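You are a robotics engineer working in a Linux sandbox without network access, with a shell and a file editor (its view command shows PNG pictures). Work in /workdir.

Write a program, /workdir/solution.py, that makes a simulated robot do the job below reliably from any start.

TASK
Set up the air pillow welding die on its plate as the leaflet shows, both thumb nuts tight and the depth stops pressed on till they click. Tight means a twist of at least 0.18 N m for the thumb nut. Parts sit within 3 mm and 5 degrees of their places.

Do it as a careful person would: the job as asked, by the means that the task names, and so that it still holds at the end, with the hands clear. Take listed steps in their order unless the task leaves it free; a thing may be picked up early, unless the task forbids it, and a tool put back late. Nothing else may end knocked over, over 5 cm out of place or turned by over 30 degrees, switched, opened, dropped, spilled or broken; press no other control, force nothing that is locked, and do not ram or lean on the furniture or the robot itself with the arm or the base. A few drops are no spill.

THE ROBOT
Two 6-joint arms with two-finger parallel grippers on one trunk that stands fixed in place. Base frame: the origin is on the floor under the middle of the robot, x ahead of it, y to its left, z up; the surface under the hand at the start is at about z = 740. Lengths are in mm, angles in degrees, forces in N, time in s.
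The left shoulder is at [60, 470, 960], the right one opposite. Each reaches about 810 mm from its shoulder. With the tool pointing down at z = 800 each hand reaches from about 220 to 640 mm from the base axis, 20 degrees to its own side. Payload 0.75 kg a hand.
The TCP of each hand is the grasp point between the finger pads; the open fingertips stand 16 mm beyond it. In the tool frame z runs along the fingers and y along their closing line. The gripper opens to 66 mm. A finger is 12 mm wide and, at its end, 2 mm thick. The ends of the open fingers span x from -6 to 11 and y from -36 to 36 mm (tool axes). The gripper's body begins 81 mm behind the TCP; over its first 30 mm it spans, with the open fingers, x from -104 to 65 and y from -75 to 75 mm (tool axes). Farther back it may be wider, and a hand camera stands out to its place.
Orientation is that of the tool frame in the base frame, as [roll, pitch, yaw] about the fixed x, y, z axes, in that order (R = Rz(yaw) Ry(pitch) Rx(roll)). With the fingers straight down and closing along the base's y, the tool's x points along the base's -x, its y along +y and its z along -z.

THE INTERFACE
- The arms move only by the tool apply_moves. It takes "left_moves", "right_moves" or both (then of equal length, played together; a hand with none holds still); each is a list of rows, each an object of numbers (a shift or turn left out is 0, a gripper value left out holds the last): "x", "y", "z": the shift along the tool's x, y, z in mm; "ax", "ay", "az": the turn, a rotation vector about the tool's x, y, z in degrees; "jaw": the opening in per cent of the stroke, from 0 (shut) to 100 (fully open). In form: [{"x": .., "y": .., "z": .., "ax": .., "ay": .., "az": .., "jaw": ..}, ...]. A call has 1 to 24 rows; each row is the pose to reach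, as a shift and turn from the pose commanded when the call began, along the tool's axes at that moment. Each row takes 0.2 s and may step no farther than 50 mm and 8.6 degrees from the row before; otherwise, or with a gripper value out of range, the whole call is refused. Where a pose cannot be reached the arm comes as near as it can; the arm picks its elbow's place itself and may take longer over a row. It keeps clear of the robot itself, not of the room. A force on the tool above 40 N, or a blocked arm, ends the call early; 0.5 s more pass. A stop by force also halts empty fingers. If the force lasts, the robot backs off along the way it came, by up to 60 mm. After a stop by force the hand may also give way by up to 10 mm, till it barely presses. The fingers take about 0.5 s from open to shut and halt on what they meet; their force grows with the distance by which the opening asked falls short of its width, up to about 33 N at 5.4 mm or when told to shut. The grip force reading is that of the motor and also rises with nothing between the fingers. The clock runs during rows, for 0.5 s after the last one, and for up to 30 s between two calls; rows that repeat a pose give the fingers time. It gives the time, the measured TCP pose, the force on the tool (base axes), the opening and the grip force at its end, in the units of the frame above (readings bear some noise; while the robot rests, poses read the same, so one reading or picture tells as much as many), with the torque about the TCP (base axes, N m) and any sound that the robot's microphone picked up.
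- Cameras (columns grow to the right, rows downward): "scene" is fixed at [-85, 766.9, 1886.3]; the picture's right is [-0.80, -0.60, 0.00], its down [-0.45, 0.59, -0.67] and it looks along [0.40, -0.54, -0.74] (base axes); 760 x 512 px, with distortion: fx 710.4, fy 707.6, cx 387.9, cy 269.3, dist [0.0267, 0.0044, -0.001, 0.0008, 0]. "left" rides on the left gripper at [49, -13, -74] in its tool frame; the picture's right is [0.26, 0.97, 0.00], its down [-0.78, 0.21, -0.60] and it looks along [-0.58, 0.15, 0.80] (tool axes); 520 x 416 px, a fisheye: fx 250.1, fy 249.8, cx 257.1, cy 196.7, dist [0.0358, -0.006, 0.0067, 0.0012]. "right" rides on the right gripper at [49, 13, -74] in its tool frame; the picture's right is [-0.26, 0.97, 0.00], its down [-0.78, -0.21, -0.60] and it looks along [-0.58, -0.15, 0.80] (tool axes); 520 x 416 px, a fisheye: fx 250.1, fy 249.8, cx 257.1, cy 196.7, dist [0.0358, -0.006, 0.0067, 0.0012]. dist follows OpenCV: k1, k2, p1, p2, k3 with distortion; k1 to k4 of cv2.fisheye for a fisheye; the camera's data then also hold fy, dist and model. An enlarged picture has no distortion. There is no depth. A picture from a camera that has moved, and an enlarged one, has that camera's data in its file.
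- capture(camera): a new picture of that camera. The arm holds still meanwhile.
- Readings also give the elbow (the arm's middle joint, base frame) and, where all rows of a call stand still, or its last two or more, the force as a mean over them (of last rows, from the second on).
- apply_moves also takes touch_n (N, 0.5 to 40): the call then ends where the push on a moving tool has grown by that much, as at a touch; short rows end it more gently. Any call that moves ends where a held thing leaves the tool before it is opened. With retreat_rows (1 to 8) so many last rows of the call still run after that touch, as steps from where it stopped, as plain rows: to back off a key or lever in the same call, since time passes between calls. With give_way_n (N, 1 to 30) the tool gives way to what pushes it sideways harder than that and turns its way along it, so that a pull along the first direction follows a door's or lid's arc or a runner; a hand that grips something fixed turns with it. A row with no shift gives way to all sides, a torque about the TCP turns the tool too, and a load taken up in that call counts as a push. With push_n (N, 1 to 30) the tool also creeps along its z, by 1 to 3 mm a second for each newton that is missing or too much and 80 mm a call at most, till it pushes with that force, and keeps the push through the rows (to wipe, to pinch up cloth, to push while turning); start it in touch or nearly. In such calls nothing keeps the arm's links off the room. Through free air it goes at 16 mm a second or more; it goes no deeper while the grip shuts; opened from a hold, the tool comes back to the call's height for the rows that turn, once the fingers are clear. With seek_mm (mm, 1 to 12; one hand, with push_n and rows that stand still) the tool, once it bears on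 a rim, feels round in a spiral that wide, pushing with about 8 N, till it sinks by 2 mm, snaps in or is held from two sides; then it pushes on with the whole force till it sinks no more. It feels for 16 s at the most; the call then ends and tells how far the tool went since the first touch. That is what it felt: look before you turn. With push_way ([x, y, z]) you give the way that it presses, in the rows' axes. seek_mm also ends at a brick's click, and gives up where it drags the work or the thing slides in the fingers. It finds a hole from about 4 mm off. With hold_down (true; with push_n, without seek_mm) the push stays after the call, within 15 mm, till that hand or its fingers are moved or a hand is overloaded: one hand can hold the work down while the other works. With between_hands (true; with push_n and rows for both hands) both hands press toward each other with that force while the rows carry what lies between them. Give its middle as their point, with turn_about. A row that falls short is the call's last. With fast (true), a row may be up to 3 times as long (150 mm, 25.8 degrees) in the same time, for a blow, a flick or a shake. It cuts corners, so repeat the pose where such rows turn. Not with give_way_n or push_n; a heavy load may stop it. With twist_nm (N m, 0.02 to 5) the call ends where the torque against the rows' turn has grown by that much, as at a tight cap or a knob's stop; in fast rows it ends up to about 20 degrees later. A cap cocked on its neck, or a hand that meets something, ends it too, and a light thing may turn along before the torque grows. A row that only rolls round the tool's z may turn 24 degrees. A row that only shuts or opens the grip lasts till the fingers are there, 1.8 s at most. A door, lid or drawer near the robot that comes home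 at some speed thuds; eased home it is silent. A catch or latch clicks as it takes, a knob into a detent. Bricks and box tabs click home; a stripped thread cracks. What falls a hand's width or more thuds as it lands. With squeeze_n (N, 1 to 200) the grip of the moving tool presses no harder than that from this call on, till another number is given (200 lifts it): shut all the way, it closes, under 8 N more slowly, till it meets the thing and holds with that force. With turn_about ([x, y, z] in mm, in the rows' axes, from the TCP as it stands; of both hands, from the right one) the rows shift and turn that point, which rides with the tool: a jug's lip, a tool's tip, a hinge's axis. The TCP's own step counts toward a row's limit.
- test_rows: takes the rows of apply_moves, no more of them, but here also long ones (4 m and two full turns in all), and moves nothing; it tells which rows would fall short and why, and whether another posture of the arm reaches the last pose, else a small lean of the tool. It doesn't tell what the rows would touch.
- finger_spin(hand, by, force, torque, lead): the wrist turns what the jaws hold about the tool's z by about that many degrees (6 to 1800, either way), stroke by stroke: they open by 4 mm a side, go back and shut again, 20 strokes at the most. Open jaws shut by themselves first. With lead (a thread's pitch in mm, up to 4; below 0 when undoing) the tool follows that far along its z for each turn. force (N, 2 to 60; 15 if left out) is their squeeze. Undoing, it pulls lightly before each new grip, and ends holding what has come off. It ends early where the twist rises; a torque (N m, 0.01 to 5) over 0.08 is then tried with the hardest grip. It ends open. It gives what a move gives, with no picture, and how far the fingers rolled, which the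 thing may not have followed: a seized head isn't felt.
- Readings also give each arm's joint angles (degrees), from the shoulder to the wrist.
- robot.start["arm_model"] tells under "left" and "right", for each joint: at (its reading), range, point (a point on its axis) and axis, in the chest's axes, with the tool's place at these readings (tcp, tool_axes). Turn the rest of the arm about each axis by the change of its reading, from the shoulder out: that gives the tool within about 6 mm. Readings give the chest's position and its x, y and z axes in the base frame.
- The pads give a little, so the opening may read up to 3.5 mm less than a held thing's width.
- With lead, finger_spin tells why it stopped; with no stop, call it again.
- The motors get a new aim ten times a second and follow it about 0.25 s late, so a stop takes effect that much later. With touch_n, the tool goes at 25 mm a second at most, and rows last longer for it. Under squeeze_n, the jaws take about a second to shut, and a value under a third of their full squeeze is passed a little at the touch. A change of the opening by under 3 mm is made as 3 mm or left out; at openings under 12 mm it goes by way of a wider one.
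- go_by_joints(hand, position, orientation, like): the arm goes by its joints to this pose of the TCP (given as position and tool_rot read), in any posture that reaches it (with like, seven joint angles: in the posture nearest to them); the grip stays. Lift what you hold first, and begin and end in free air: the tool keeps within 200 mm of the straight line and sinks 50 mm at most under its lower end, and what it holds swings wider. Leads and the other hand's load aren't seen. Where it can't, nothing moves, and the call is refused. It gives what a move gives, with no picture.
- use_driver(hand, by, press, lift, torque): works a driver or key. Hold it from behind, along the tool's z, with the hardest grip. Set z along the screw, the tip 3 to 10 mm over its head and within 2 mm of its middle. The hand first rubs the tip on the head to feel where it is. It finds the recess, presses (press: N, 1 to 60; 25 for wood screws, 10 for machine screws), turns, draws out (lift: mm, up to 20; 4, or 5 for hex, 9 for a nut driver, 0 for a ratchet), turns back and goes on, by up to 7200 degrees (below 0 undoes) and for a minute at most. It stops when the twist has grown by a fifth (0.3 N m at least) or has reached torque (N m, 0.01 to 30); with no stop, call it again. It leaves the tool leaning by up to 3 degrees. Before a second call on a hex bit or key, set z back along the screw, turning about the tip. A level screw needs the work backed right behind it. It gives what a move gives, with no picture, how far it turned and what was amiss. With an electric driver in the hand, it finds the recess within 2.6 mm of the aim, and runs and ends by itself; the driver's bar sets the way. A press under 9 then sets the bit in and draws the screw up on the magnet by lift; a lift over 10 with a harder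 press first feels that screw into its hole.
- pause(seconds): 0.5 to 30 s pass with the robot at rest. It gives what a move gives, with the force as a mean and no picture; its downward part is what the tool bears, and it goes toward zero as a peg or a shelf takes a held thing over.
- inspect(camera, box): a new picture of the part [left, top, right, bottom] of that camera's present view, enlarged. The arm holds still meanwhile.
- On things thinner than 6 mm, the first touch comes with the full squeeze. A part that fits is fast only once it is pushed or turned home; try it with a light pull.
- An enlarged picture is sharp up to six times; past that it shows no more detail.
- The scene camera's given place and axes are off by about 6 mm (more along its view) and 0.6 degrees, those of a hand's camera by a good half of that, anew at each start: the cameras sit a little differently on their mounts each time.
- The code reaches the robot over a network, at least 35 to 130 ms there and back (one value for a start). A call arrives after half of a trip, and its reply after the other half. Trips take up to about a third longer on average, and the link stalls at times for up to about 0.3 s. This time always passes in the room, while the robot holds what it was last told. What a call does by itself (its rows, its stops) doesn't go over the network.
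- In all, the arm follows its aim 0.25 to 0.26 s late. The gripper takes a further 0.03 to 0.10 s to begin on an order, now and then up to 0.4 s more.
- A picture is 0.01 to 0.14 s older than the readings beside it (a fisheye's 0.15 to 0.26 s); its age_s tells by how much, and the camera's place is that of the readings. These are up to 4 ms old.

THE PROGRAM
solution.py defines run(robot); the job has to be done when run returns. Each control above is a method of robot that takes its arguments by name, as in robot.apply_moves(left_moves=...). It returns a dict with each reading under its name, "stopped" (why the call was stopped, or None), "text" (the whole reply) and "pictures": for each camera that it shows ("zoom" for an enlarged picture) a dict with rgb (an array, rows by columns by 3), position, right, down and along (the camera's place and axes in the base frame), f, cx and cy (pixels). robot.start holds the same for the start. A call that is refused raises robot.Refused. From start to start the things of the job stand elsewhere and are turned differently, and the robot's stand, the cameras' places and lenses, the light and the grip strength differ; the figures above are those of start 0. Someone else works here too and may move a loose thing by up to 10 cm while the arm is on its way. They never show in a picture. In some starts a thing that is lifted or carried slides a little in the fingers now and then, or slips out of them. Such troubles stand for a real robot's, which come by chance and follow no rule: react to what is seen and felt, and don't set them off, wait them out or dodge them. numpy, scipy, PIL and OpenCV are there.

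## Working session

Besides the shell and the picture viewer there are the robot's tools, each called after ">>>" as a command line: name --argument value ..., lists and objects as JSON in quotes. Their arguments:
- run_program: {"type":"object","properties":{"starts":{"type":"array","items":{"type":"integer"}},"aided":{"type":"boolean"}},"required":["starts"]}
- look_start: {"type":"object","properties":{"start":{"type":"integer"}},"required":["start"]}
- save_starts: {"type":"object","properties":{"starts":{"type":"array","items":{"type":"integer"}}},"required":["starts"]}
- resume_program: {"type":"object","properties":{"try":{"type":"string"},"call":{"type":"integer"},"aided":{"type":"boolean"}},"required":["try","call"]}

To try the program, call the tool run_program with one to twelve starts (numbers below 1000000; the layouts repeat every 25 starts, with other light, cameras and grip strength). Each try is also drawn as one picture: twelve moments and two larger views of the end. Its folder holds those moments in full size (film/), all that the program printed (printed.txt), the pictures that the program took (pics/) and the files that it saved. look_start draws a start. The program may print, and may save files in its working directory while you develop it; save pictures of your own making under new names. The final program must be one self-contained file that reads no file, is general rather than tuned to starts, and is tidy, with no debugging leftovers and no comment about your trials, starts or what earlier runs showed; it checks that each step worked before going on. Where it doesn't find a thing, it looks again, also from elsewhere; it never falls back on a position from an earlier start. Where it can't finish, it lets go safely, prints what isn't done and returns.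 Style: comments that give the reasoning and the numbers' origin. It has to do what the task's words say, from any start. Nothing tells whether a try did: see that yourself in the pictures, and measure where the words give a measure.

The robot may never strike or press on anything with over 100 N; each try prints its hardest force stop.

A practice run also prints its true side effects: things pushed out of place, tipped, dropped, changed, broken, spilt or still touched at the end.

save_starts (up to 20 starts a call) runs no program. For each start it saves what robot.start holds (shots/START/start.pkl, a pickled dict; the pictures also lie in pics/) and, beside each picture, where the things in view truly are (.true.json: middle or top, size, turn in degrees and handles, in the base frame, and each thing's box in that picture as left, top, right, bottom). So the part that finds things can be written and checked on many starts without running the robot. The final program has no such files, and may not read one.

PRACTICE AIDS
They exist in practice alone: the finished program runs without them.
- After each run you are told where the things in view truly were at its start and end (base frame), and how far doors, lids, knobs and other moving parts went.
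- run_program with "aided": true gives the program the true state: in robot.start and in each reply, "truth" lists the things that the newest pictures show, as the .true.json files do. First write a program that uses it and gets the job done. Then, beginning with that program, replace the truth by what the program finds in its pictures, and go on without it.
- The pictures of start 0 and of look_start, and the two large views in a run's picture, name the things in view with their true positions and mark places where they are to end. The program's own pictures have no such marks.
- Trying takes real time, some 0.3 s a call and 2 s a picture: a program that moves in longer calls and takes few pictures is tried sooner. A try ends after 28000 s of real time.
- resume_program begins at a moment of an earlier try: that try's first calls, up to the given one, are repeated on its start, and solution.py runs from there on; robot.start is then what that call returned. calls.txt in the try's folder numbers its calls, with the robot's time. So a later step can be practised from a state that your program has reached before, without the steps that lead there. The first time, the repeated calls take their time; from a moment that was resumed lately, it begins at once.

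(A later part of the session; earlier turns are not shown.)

>>> run_program --starts '[0,3,5]'

```text
start 0: the program ran to its end; ended at 1018 s after 1024 calls; force stops 0; side effects: pd button2 is still touched; picture: runs/029_start0/film.png
truly, at the start (base frame, mm): die plate middle [555.0, 0.0, 759.0], turned -90.0 degrees; corner rule middle [470.0, 357.0, 757.0], turned -83.0 degrees; corner rule middle [578.0, 342.0, 757.0], turned -13.0 degrees; corner rule middle [389.0, -290.0, 757.0], turned -99.0 degrees; corner rule middle [526.0, -422.0, 757.0], turned 62.0 degrees; long rule middle [526.0, 221.0, 757.0], turned -5.0 degrees; short rule middle [466.0, -229.0, 757.0], turned -1.0 degrees; clamp bar middle [513.0, -283.0, 745.0], turned -97.0 degrees; long rule middle [569.0, 277.0, 757.0], turned -4.0 degrees; short rule middle [639.0, -233.0, 757.0], turned 1.0 degrees; clamp bar middle [527.0, -368.0, 745.0], turned -86.0 degrees; valve ring middle [663.0, 440.0, 753.0], turned -81.0 degrees; quilting button middle [394.0, 428.0, 753.0], turned -82.0 degrees; quilting button middle [745.0, 223.0, 753.0], turned -77.0 degrees; quilting button middle [656.0, -323.0, 753.0], turned -120.0 degrees; thumb nut middle [741.0, 272.0, 747.0], turned -87.0 degrees
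truly, at the end (base frame, mm): die plate middle [358.0, 1.0, 759.0], turned -89.0 degrees; corner rule middle [423.0, 123.0, 767.0], turned 1.0 degrees; corner rule middle [290.0, 122.0, 767.0], turned 91.0 degrees; corner rule middle [294.0, -120.0, 767.0], turned -179.0 degrees; corner rule middle [426.0, -119.0, 767.0], turned -89.0 degrees; long rule middle [433.0, 2.0, 767.0], turned 91.0 degrees; short rule middle [360.0, -129.0, 767.0], turned 1.0 degrees; clamp bar middle [513.0, -283.0, 745.0], turned -97.0 degrees; long rule middle [283.0, 1.0, 767.0], turned -89.0 degrees; short rule middle [356.0, 131.0, 767.0], turned 1.0 degrees; clamp bar middle [527.0, -368.0, 745.0], turned -86.0 degrees; valve ring middle [331.0, 99.0, 771.0], turned 65.0 degrees; quilting button middle [358.0, 1.0, 771.0], turned 128.0 degrees; quilting button middle [745.0, 223.0, 753.0], turned -77.0 degrees; quilting button middle [658.0, -324.0, 810.0], turned -120.0 degrees; thumb nut middle [741.0, 272.0, 747.0], turned -87.0 degrees
18 parts
4 564 a long does not go in
14 parts
5 690 a long has slipped out of the fingers
13 parts
goal - self.sag(goal) + self.PLAY * np.clip((goal - self.q) / 0.3, -1, 1))
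           ~~~~~~~~~^^^^^^^^^^^^^^^^^^^^^^^^^^^^^^^^^^^^^^^^^^^^^^^^^^^^^^^^^^^^^^^^^^^^^^^^^^^
  File "solution.py", line 504, in send
    reply = self.rig.call('go_by_joints', hand=self.hand, position=T[:3, 3].tolist(),
                          orientation=Rot.from_matrix(T[:3, :3]).as_euler('xyz', degrees=True).tolist(),
                          like=np.insert(aim, 2, 0).tolist())
  File "solution.py", line 600, in call
    reply = getattr(self.robot, name)(**options)
  File "solution.py", line 1389, in f
    try: r=getattr(s.robot,n)(**k)
           ~~~~~~~~~~~~~~~~~~^^^^^
           ~~~~~~~~~~~~^^
Refused: it found no way there; nothing moved

start 3: the program ran to its end; ended at 1831 s after 1829 calls; force stops 0; side effects: none; picture: runs/029_start3/film.png
truly, at the start (base frame, mm): die plate middle [555.0, 0.0, 759.0], turned -90.0 degrees; corner rule middle [364.0, 253.0, 757.0], turned -61.0 degrees; corner rule middle [523.0, 348.0, 757.0], turned -21.0 degrees; corner rule middle [399.0, -345.0, 757.0], turned -111.0 degrees; corner rule middle [522.0, -405.0, 757.0], turned 96.0 degrees; long rule middle [518.0, 225.0, 757.0], turned 8.0 degrees; short rule middle [454.0, -236.0, 757.0], turned -5.0 degrees; clamp bar middle [430.0, -280.0, 745.0], turned -89.0 degrees; long rule middle [559.0, 295.0, 757.0], turned -2.0 degrees; short rule middle [604.0, -219.0, 757.0], turned -3.0 degrees; clamp bar middle [533.0, -328.0, 745.0], turned -99.0 degrees; valve ring middle [622.0, 420.0, 753.0], turned -80.0 degrees; quilting button middle [598.0, 371.0, 753.0], turned -60.0 degrees; quilting button middle [745.0, 258.0, 753.0], turned -77.0 degrees; quilting button middle [656.0, -336.0, 753.0], turned -90.0 degrees; thumb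 nut middle [742.0, 310.0, 747.0], turned -64.0 degrees
truly, at the end (base frame, mm): die plate middle [360.0, 0.0, 759.0], turned -89.0 degrees; corner rule middle [293.0, 121.0, 767.0], turned 91.0 degrees; corner rule middle [425.0, 122.0, 767.0], turned 1.0 degrees; corner rule middle [295.0, -122.0, 767.0], turned -179.0 degrees; corner rule middle [428.0, -120.0, 767.0], turned -89.0 degrees; long rule middle [323.0, 459.0, 757.0], turned -90.0 degrees; short rule middle [361.0, -130.0, 767.0], turned 1.0 degrees; clamp bar middle [361.0, -55.0, 763.0], turned -89.0 degrees; long rule middle [436.0, 0.0, 767.0], turned 91.0 degrees; short rule middle [359.0, 130.0, 767.0], turned 1.0 degrees; clamp bar middle [359.0, 56.0, 763.0], turned -89.0 degrees; valve ring middle [334.0, 99.0, 771.0], turned -47.0 degrees; quilting button middle [361.0, 0.0, 771.0], turned 4.0 degrees; quilting button middle [318.0, -1.0, 771.0], turned -38.0 degrees; quilting button middle [403.0, 1.0, 771.0], turned -41.0 degrees; thumb nut middle [360.0, 55.0, 775.0], turned 15.0 degrees
18 parts
0 276 a corner is not where it was
18 parts
1 443 a corner does not go in
17 parts
5 844 a long does not go in
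13 parts
5 1014 a long does not go in
13 parts
goal - self.sag(goal) + self.PLAY * np.clip((goal - self.q) / 0.3, -1, 1))
           ~~~~~~~~~^^^^^^^^^^^^^^^^^^^^^^^^^^^^^^^^^^^^^^^^^^^^^^^^^^^^^^^^^^^^^^^^^^^^^^^^^^^
  File "solution.py", line 504, in send
    reply = self.rig.call('go_by_joints', hand=self.hand, position=T[:3, 3].tolist(),
                          orientation=Rot.from_matrix(T[:3, :3]).as_euler('xyz', degrees=True).tolist(),
                          like=np.insert(aim, 2, 0).tolist())
  File "solution.py", line 600, in call
    reply = getattr(self.robot, name)(**options)
  File "solution.py", line 1389, in f
    try: r=getattr(s.robot,n)(**k)
           ~~~~~~~~~~~~~~~~~~^^^^^
           ~~~~~~~~~~~~^^
Refused: it found no way there; nothing moved

start 5: the program ran to its end; ended at 1389 s after 1378 calls; force stops 0; side effects: pd short0 is still touched; picture: runs/029_start5/film.png
truly, at the start (base frame, mm): die plate middle [555.0, 0.0, 759.0], turned -90.0 degrees; corner rule middle [384.0, 330.0, 757.0], turned -66.0 degrees; corner rule middle [549.0, 350.0, 757.0], turned 15.0 degrees; corner rule middle [478.0, -406.0, 757.0], turned -116.0 degrees; corner rule middle [579.0, -409.0, 757.0], turned 106.0 degrees; long rule middle [520.0, 232.0, 757.0], turned -7.0 degrees; short rule middle [391.0, -184.0, 757.0], turned 16.0 degrees; clamp bar middle [465.0, -288.0, 745.0], turned -90.0 degrees; long rule middle [548.0, 295.0, 757.0], turned 2.0 degrees; short rule middle [562.0, -225.0, 757.0], turned 10.0 degrees; clamp bar middle [510.0, -355.0, 745.0], turned -93.0 degrees; valve ring middle [568.0, 432.0, 753.0], turned -80.0 degrees; quilting button middle [491.0, 424.0, 753.0], turned -117.0 degrees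; quilting button middle [707.0, 153.0, 753.0], turned -94.0 degrees; quilting button middle [641.0, -225.0, 753.0], turned -71.0 degrees; thumb nut middle [738.0, 325.0, 747.0], turned -111.0 degrees
truly, at the end (base frame, mm): die plate middle [360.0, 1.0, 759.0], turned -89.0 degrees; corner rule middle [425.0, 122.0, 767.0], turned 1.0 degrees; corner rule middle [293.0, 121.0, 767.0], turned 90.0 degrees; corner rule middle [427.0, -120.0, 767.0], turned -89.0 degrees; corner rule middle [295.0, -121.0, 767.0], turned -179.0 degrees; long rule middle [319.0, 439.0, 757.0], turned -90.0 degrees; short rule middle [399.0, -221.0, 860.0], turned -1.0 degrees; clamp bar middle [465.0, -288.0, 745.0], turned -90.0 degrees; long rule middle [380.0, 452.0, 757.0], turned 90.0 degrees; short rule middle [562.0, -225.0, 757.0], turned 10.0 degrees; clamp bar middle [510.0, -355.0, 745.0], turned -93.0 degrees; valve ring middle [568.0, 432.0, 753.0], turned -80.0 degrees; quilting button middle [491.0, 424.0, 753.0], turned -117.0 degrees; quilting button middle [707.0, 153.0, 753.0], turned -94.0 degrees; quilting button middle [641.0, -225.0, 753.0], turned -71.0 degrees; thumb nut middle [738.0, 325.0, 747.0], turned -111.0 degrees
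18 parts
4 633 a long does not go in
14 parts
4 832 a long does not go in
14 parts
5 1004 a long does not go in
12 parts
5 1170 a long does not go in
14 parts
6 1308 a short does not go in
14 parts
goal - self.sag(goal) + self.PLAY * np.clip((goal - self.q) / 0.3, -1, 1))
           ~~~~~~~~~^^^^^^^^^^^^^^^^^^^^^^^^^^^^^^^^^^^^^^^^^^^^^^^^^^^^^^^^^^^^^^^^^^^^^^^^^^^
  File "solution.py", line 504, in send
    reply = self.rig.call('go_by_joints', hand=self.hand, position=T[:3, 3].tolist(),
                          orientation=Rot.from_matrix(T[:3, :3]).as_euler('xyz', degrees=True).tolist(),
                          like=np.insert(aim, 2, 0).tolist())
  File "solution.py", line 600, in call
    reply = getattr(self.robot, name)(**options)
  File "solution.py", line 1389, in f
    try: r=getattr(s.robot,n)(**k)
           ~~~~~~~~~~~~~~~~~~^^^^^
           ~~~~~~~~~~~~^^
Refused: it found no way there; nothing moved
```

```bash
cd /workdir; ls -la --time-style=full-iso runs/029*/log.pkl runs/03*/log.pkl
```

```text
-rw-r--r-- 1 agent agent 56382291 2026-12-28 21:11:48.835126864 +0000 runs/029_start0/log.pkl
-rw-r--r-- 1 agent agent 88267454 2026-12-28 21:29:24.663079447 +0000 runs/029_start3/log.pkl
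-rw-r--r-- 1 agent agent 72464847 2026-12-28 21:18:09.611109763 +0000 runs/029_start5/log.pklls: cannot access 'runs/03*/log.pkl': No such file or directory
```

```bash
cd /workdir && ls && wc -l src/*.py && cat mk.sh
```

```text
_r.py
an1.py
cal.pkl
devlib.py
exp.py
ln.py
mk.sh
mont.py
pics
res.py
runs
shots
solution.py
src
src_bak_ctx3
start0
t1.py
t10.py
t11.py
t12.py
t13.py
t14.py
t15.py
t16.py
t17.py
t18.py
t19.py
t2.py
t20.py
t21.py
t22.py
t23.py
t24.py
t25.py
t26.py
t3.py
t4.py
t5.py
t6.py
t7.py
t8.py
t9.py
  252 src/core.py
   39 src/dev.py
   58 src/job1.py
  188 src/job2.py
  159 src/job3.py
  337 src/job4.py
  122 src/kin.py
  266 src/vis.py
 1421 total
cd /workdir; cat src/kin.py src/vis.py src/core.py $(ls src/job*.py 2>/dev/null) src/dev.py ${1:-exp.py} > solution.py; python -c "import solution"
```

```bash
cd /workdir && cat src/kin.py src/core.py
```

```text
import pickle  # dev
import time

import cv2
import numpy as np
from scipy.linalg import block_diag
from scipy.spatial import ConvexHull
from scipy.spatial.transform import Rotation as Rot
from scipy.special import expit

# ---------------------------------------------------------------- poses and the arms' geometry
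# Lengths are in mm and angles in degrees; a pose is a 4 x 4 matrix. The links are those of the robot's arm model.
TABLE = 740.0
SIDE = {'left': 1, 'right': -1}
SHOULDER = {hand: np.array([60.0, 470 * side, 960]) for hand, side in SIDE.items()}
UPPER, FORE, HAND = np.array([59.55, 300.0]), 300.0, 199.7


def rotm(v):
    return cv2.Rodrigues(np.radians(np.asarray(v, float)))[0]


def rotvec(R):
    return np.degrees(Rot.from_matrix(R).as_rotvec())


def rx(a):
    return rotm([a, 0, 0])


def ry(a):
    return rotm([0, a, 0])


def rz(a):
    return rotm([0, 0, a])


def pose(R=np.eye(3), p=(0, 0, 0)):
    T = np.eye(4)
    T[:3, :3], T[:3, 3] = R, p
    return T


def inv(T):
    return pose(T[:3, :3].T, -T[:3, :3].T @ T[:3, 3])


def move(T, P):
    return P @ T[:3, :3].T + T[:3, 3]


def lifted(T, height):
    return pose(p=(0, 0, height)) @ T


def twist(T):
    return np.r_[T[:3, 3], rotvec(T[:3, :3])]


def untwist(x):
    return pose(rotm(x[3:]), x[:3])


def unit(v):
    return v / np.linalg.norm(v, axis=-1, keepdims=True)


def wrap(a):
    return (a + 180) % 360 - 180


def tool(azimuth, tilt):
    """Fingers down, with their tips leaning by `tilt` towards `azimuth`; they close across that direction."""
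    return rz(azimuth) @ ry(180 - tilt)


TIP = pose(p=(3.6, 0, 16))  # the middle of the fingertips in the tool frame


def fk(hand, q):
    """The tool's pose at the joint angles q: waist, shoulder, elbow, forearm roll, wrist pitch, wrist roll."""
    s = SIDE[hand]
    R = rz(-s * q[0]) @ ry(q[1])
    p = SHOULDER[hand] + R @ [UPPER[0], 0, UPPER[1]]
    R = R @ ry(q[2] - 90)
    p = p + R[:, 0] * FORE
    R = R @ rx(-s * q[3]) @ ry(q[4]) @ rx(-s * q[5]) @ ry(90)
    return pose(R, p + R[:, 2] * HAND)


def ik(hand, T):
    """The joint angles, elbow up, for one tool pose or a stack of them; NaN where out of reach."""
    s, upper, kink = SIDE[hand], np.hypot(*UPPER), np.arctan2(*UPPER)
    w = T[..., :3, 3] - T[..., :3, 2] * HAND - SHOULDER[hand]
    far = np.linalg.norm(w, axis=-1)
    d = np.where(far < upper + FORE, far, np.nan)
    waist, rise = np.arctan2(w[..., 1], w[..., 0]), np.arcsin(w[..., 2] / far)
    shoulder = np.pi / 2 - kink - rise - np.arccos((d * d + upper ** 2 - FORE ** 2) / (2 * upper * d))
    elbow = kink + np.arccos((d * d - upper ** 2 - FORE ** 2) / (2 * upper * FORE))
    # The forearm's axes, and the tool's axes in them, give the wrist's three angles.
    dip = shoulder + elbow - np.pi / 2
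    along = np.stack([np.cos(waist) * np.cos(dip), np.sin(waist) * np.cos(dip), -np.sin(dip)], -1)
    across = np.stack([-np.sin(waist), np.cos(waist), 0 * waist], -1)
    M = np.stack([along, across, np.cross(along, across)], -2) @ T[..., :3, :3]
    wrist = (-s * np.arctan2(M[..., 1, 2], -M[..., 2, 2]), np.arccos(np.clip(M[..., 0, 2], -1, 1)),
             -s * np.arctan2(M[..., 0, 1], -M[..., 0, 0]))
    return np.degrees(np.stack([-s * waist, shoulder, elbow, *wrist], -1))


def read_pose(reading, hand):
    turn = Rot.from_euler('xyz', reading[hand + '_tool_rot'], degrees=True)
    return pose(turn.as_matrix(), reading[hand + '_position'])


def read_q(reading, hand):
    """The third of the seven angles in a reading belongs to a joint that these arms don't have."""
    return np.delete(reading[hand + '_joint angles'], 2)


def reach(hand, T):
    return np.linalg.norm(T[:3, 3] - T[:3, 2] * HAND - SHOULDER[hand])


# ---------------------------------------------------------------- calibration
class Calibration:
    """Kalman filter over each arm's errors and the plate's place, fed by what the hand cameras see.

    Per arm: six joint offsets, the camera's shift and turn on its mount, and a shift of the shoulder.
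    The table top at z = 740 fixes the height and the level of the frame.
    """
    ARM = [1.0, 1.2, 1.2, 2, 2, 2] + [3.5] * 3 + [0.35] * 3 + [4] * 3
    AT = {'left': 0, 'right': 15}

    def __init__(self, start):
        self.x = np.zeros(33)
        self.P = np.diag(np.square(self.ARM * 2 + [20, 20, 5]))
        self.mount = {h: inv(read_pose(start, h)) @ View(start['pictures'][h], mat=np.ones(3)).given for h in SIDE}

    def errors(self, hand, x=None):
        return (self.x if x is None else x)[self.AT[hand]:][:15]

    def tip(self, hand, q, x=None):
        e = self.errors(hand, x)
        return pose(p=e[12:]) @ fk(hand, q + e[:6]) @ TIP

    def camera_in_tip(self, hand, x=None):
        return inv(TIP) @ self.mount[hand] @ untwist(self.errors(hand, x)[6:12])

    def camera(self, hand, q, x=None):
        return self.tip(hand, q, x) @ self.camera_in_tip(hand, x)

    def joints(self, hand, T):
        """Joint readings at which the tip truly is at T."""
        e = self.errors(hand)
        return ik(hand, pose(p=-e[12:]) @ T @ inv(TIP)) - e[:6]

    def plate(self, x=None):
        x = self.x if x is None else x
        return pose(rz(x[32]), (x[30], x[31], TABLE))

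    def loosen_plate(self, mm, degrees):
        self.P[30:, 30:] += np.diag(np.square([mm, mm, degrees]))

    def slope(self, model, x):
        back = inv(model(x))
        return np.stack([twist(back @ model(x + 0.01 * e)) / 0.01 for e in np.eye(len(x))], 1)

    def doubt(self, model, noise):
        """Covariance of the pose that `model` predicts, with the `noise` that no parameter explains."""
        J = self.slope(model, self.x)
        return J @ self.P @ J.T + np.diag(np.square(noise))

    def learn(self, model, noise, seen, cov):
        """Takes in a pose that was fitted with doubt(model, noise) as its prior."""
        x = self.x
        for _ in range(2):
            J = self.slope(model, x)
            S = J @ self.P @ J.T + np.diag(np.square(noise))
            K = self.P @ J.T @ np.linalg.inv(S)
            x = self.x + K @ (twist(inv(model(x)) @ seen) + J @ (x - self.x))
        w, V = np.linalg.eigh(S - cov)
        self.x, self.P = x, self.P - K @ (V * np.maximum(w, 0)) @ V.T @ K.T


# ---------------------------------------------------------------- arms
class Trouble(Exception):
    """A step did not work out."""


class Arm:
    """One arm, moved by the true pose of the middle of its fingertips."""
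    # Friction lets each joint rest this many degrees to either side of where gravity alone would hold it:
    # PLAY after a long move, SLACK after a short one.
    PLAY = np.array([0.25, 0.72, 0.5, 0.15, 0.15, 0.3])
    SLACK = np.array([0.2, 0.65, 0.32, 0.09, 0.08, 0.22])

    def __init__(self, rig, hand):
        self.rig, self.hand, self.cal = rig, hand, rig.cal
        self.aim = self.goal = self.q
        self.mat = self.lens = None
        self.load, self.push = None, 0.0

    def joints_at(self, T):
        """The pose reading resolves the joints more finely than their own readings do."""
        coarse, fine = read_q(self.rig.reading, self.hand), ik(self.hand, T)
        return fine if np.abs(fine - coarse).max() < 2 else coarse

    @property
    def q(self):
        return self.joints_at(read_pose(self.rig.reading, self.hand))

    @property
    def tip(self):
        return self.cal.tip(self.hand, self.q)

    @property
    def width(self):
        return self.rig.reading[self.hand + '_width']

    def sag(self, q):
        """Degrees by which the weight of arm and load, less a push on the work, bends shoulder and elbow."""
        mass = (self.load.mass if self.load else 0) - self.push / 9.81
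        upper = UPPER @ [np.cos(np.radians(q[1])), np.sin(np.radians(q[1]))]
        fore = FORE * np.cos(np.radians(q[1] + q[2] - 90))
        hand = 100 * np.cos(np.radians(q[1] + q[2] + q[4] - 90))
        elbow = (1.3 + 1.5 * mass) * fore + (1 + 3.2 * mass) * hand
        return np.array([0, (2.2 + 1.5 * mass) * upper + elbow, elbow, 0, 0, 0]) / 700

    def joints_for(self, T):
        q = self.cal.joints(self.hand, T)
        if np.isnan(q).any():
            raise Trouble('a pose is out of reach')
        return q

    def send(self, aim):
        T = fk(self.hand, aim)
        reply = self.rig.call('go_by_joints', hand=self.hand, position=T[:3, 3].tolist(),
                              orientation=Rot.from_matrix(T[:3, :3]).as_euler('xyz', degrees=True).tolist(),
                              like=np.insert(aim, 2, 0).tolist())
        return self.sent(aim, reply)

    def sent(self, aim, reply):
        self.aim = aim
        if reply['stopped']:
            self.aim = self.goal = self.q
        return self.checked(reply)

    def checked(self, reply):
        if self.load and self.width < self.load.hold.width - 4:  # the pads give by 3.5 mm at most
            kind, self.load = self.load.kind, None
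            raise Trouble(f'a {kind} has slipped out of the fingers')
        return reply

    def rows(self, aims, jaw=None, **options):
        back, rows = inv(fk(self.hand, self.aim)), []
        for aim in aims:
            rows.append(dict(zip(('x', 'y', 'z', 'ax', 'ay', 'az'), twist(back @ fk(self.hand, aim)).round(3).tolist())))
            if jaw is not None:
                rows[-1]['jaw'] = jaw
        reply = self.rig.call('apply_moves', **{self.hand + '_moves': rows}, **options)
        return self.sent(aims[-1], reply)

    def go(self, T):
        """Goes to T, aiming beyond it by what sag and friction will take away."""
        self.goal = goal = self.joints_for(T)
        return self.send(goal - self.sag(goal) + self.PLAY * np.clip((goal - self.q) / 0.3, -1, 1))

    def step(self, T, gain=0.8):
        """A short move to T: each joint's aim takes up its slack, then adds the way and most of the last miss."""
        q, goal = self.q, self.joints_for(T)
        d = goal - self.goal + gain * (self.goal - q)
        way = np.sign(d) * (np.abs(d) > 0.03)
        self.goal = goal
        self.send(self.aim + way * np.maximum(self.SLACK + way * (q - self.aim - self.sag(q)), 0) + d)
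        return self.rest()

    def miss(self, T, points=np.zeros((1, 3))):
        """How far the worst of some points of the tip frame is from its place: sideways, and too high."""
        d = move(self.tip, points) - move(T, points)
        return np.linalg.norm(d[:, :2], axis=1).max(), d[:, 2].mean()

    def settle(self, T, sideways, height, points=np.zeros((1, 3)), tries=12):
        for _ in range(tries):
            off, high = self.miss(T, points)
            if off < sideways and abs(high) < height:
                return True
            self.step(T)
            sideways *= 1.04
        return False

    def jaws(self, opening, **options):
        return self.rows([self.aim], jaw=float(np.clip(opening / 0.66, 0, 100)), **options)

    def roll(self, spin, **options):
        """Turns the wrist alone to the angle `spin`, in rows of under 24 degrees."""
        self.goal = np.r_[self.goal[:5], spin]
        count = int(abs(spin - self.aim[5]) / 23.5) + 1
        return self.rows(np.linspace(self.aim, np.r_[self.aim[:5], spin], count + 1)[1:], **options)

    def rest(self):
        return self.checked(self.rig.call('pause', seconds=0.5))  # the joints are still coming to rest when a move returns

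    def look(self, at=None, size=0):
        """The whole picture, or an enlarged one of `size` mm around the point `at`, with the camera's true pose."""
        if at is None:
            time.sleep(0.3)  # a fisheye's picture is up to 0.26 s old
            picture = self.rig.call('capture', camera=self.hand)['pictures'][self.hand]
            mat = table_colour(picture['rgb'])
            self.mat, self.lens = self.mat if mat is None else mat, picture
        else:
            whole = View(self.lens, self.cal.camera(self.hand, self.q), self.mat)
            half = np.clip(size * whole.f[0] / np.linalg.norm(at - whole.pose[:3, 3]) / 2, 44, 200)
            u, v = np.clip(whole.project(at), half, np.array(whole.rgb.shape[1::-1]) - half)
            box = [int(u - half), int(v - half), int(u + half), int(v + half)]
            picture = self.rig.call('inspect', camera=self.hand, box=box)['pictures']['zoom']
        view = View(picture, mat=self.mat)
        view.hand, view.width = self.hand, self.width
        view.q = self.joints_at(view.given @ inv(self.cal.mount[self.hand]))
        return self.rig.place(view)


def fingers(tip, width):
    return [(FINGERS[s], tip @ pose(p=(0, s * width / 2, 0))) for s in (-1, 1)]


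class Rig:
    def __init__(self, robot):
        self.robot, self.reading, self.sounds = robot, robot.start, ''
        self.cal = Calibration(robot.start)
        self.arms = {h: Arm(self, h) for h in SIDE}

    def call(self, name, **options):
        reply = getattr(self.robot, name)(**options)
        if 'left_position' in reply:
            self.reading = reply
        self.sounds += str(reply.get('heard', ''))
        return reply

    def place(self, view):
        """Gives a view the pose that the calibration now holds for it."""
        view.tip = self.cal.tip(view.hand, view.q)
        view.pose = view.tip @ self.cal.camera_in_tip(view.hand)
        view.fingers = fingers(view.tip, view.width)
        return view

    def see_fingers(self, view):
        """The fingertips in the picture tell how the camera sits on its mount."""
        model, noise = (lambda x: inv(self.cal.camera_in_tip(view.hand, x))), [0.3, 0.2, 0.3, 0.15, 0.15, 0.15]
        self.place(view)
        group = [(pieces[:1], T) for pieces, T in fingers(np.eye(4), view.width)]
        view.fingers = [(pieces[1:], T) for pieces, T in view.fingers]
        fit = fit_pose([view], group, view.tip, self.cal.doubt(model, noise), spans=(24, 12, 6, 3, 2))
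        if fit.share > 0.5:
            self.cal.learn(model, noise, inv(view.pose) @ fit.T, fit.cov)
        return fit

    def see_plate(self, views, group, others=()):
        """Fits the plate, with what is on it, to pictures from one pose and learns from that."""
        first = views[0]
        model = lambda x: inv(self.cal.camera(first.hand, first.q, x)) @ self.cal.plate(x)
        noise = [0.5, 0.5, 0.6, 0.1, 0.1, 0.1]
        for view in views:
            self.place(view)
        doubt = self.cal.doubt(model, noise)
        spans = (25, 16, 10, 6, 3, 2) if np.trace(doubt[:3, :3]) > 25 else (8, 4, 2, 2)
        fit = fit_pose(views, group, self.cal.plate(), doubt, others, spans)
        if fit.share > 0.5 and fit.count > 40:
            seen = inv(first.pose) @ fit.T
            self.cal.learn(model, noise, seen, fit.cov)
            for view in views:
                self.place(view)
            fit.T = first.pose @ seen
        return fit
```

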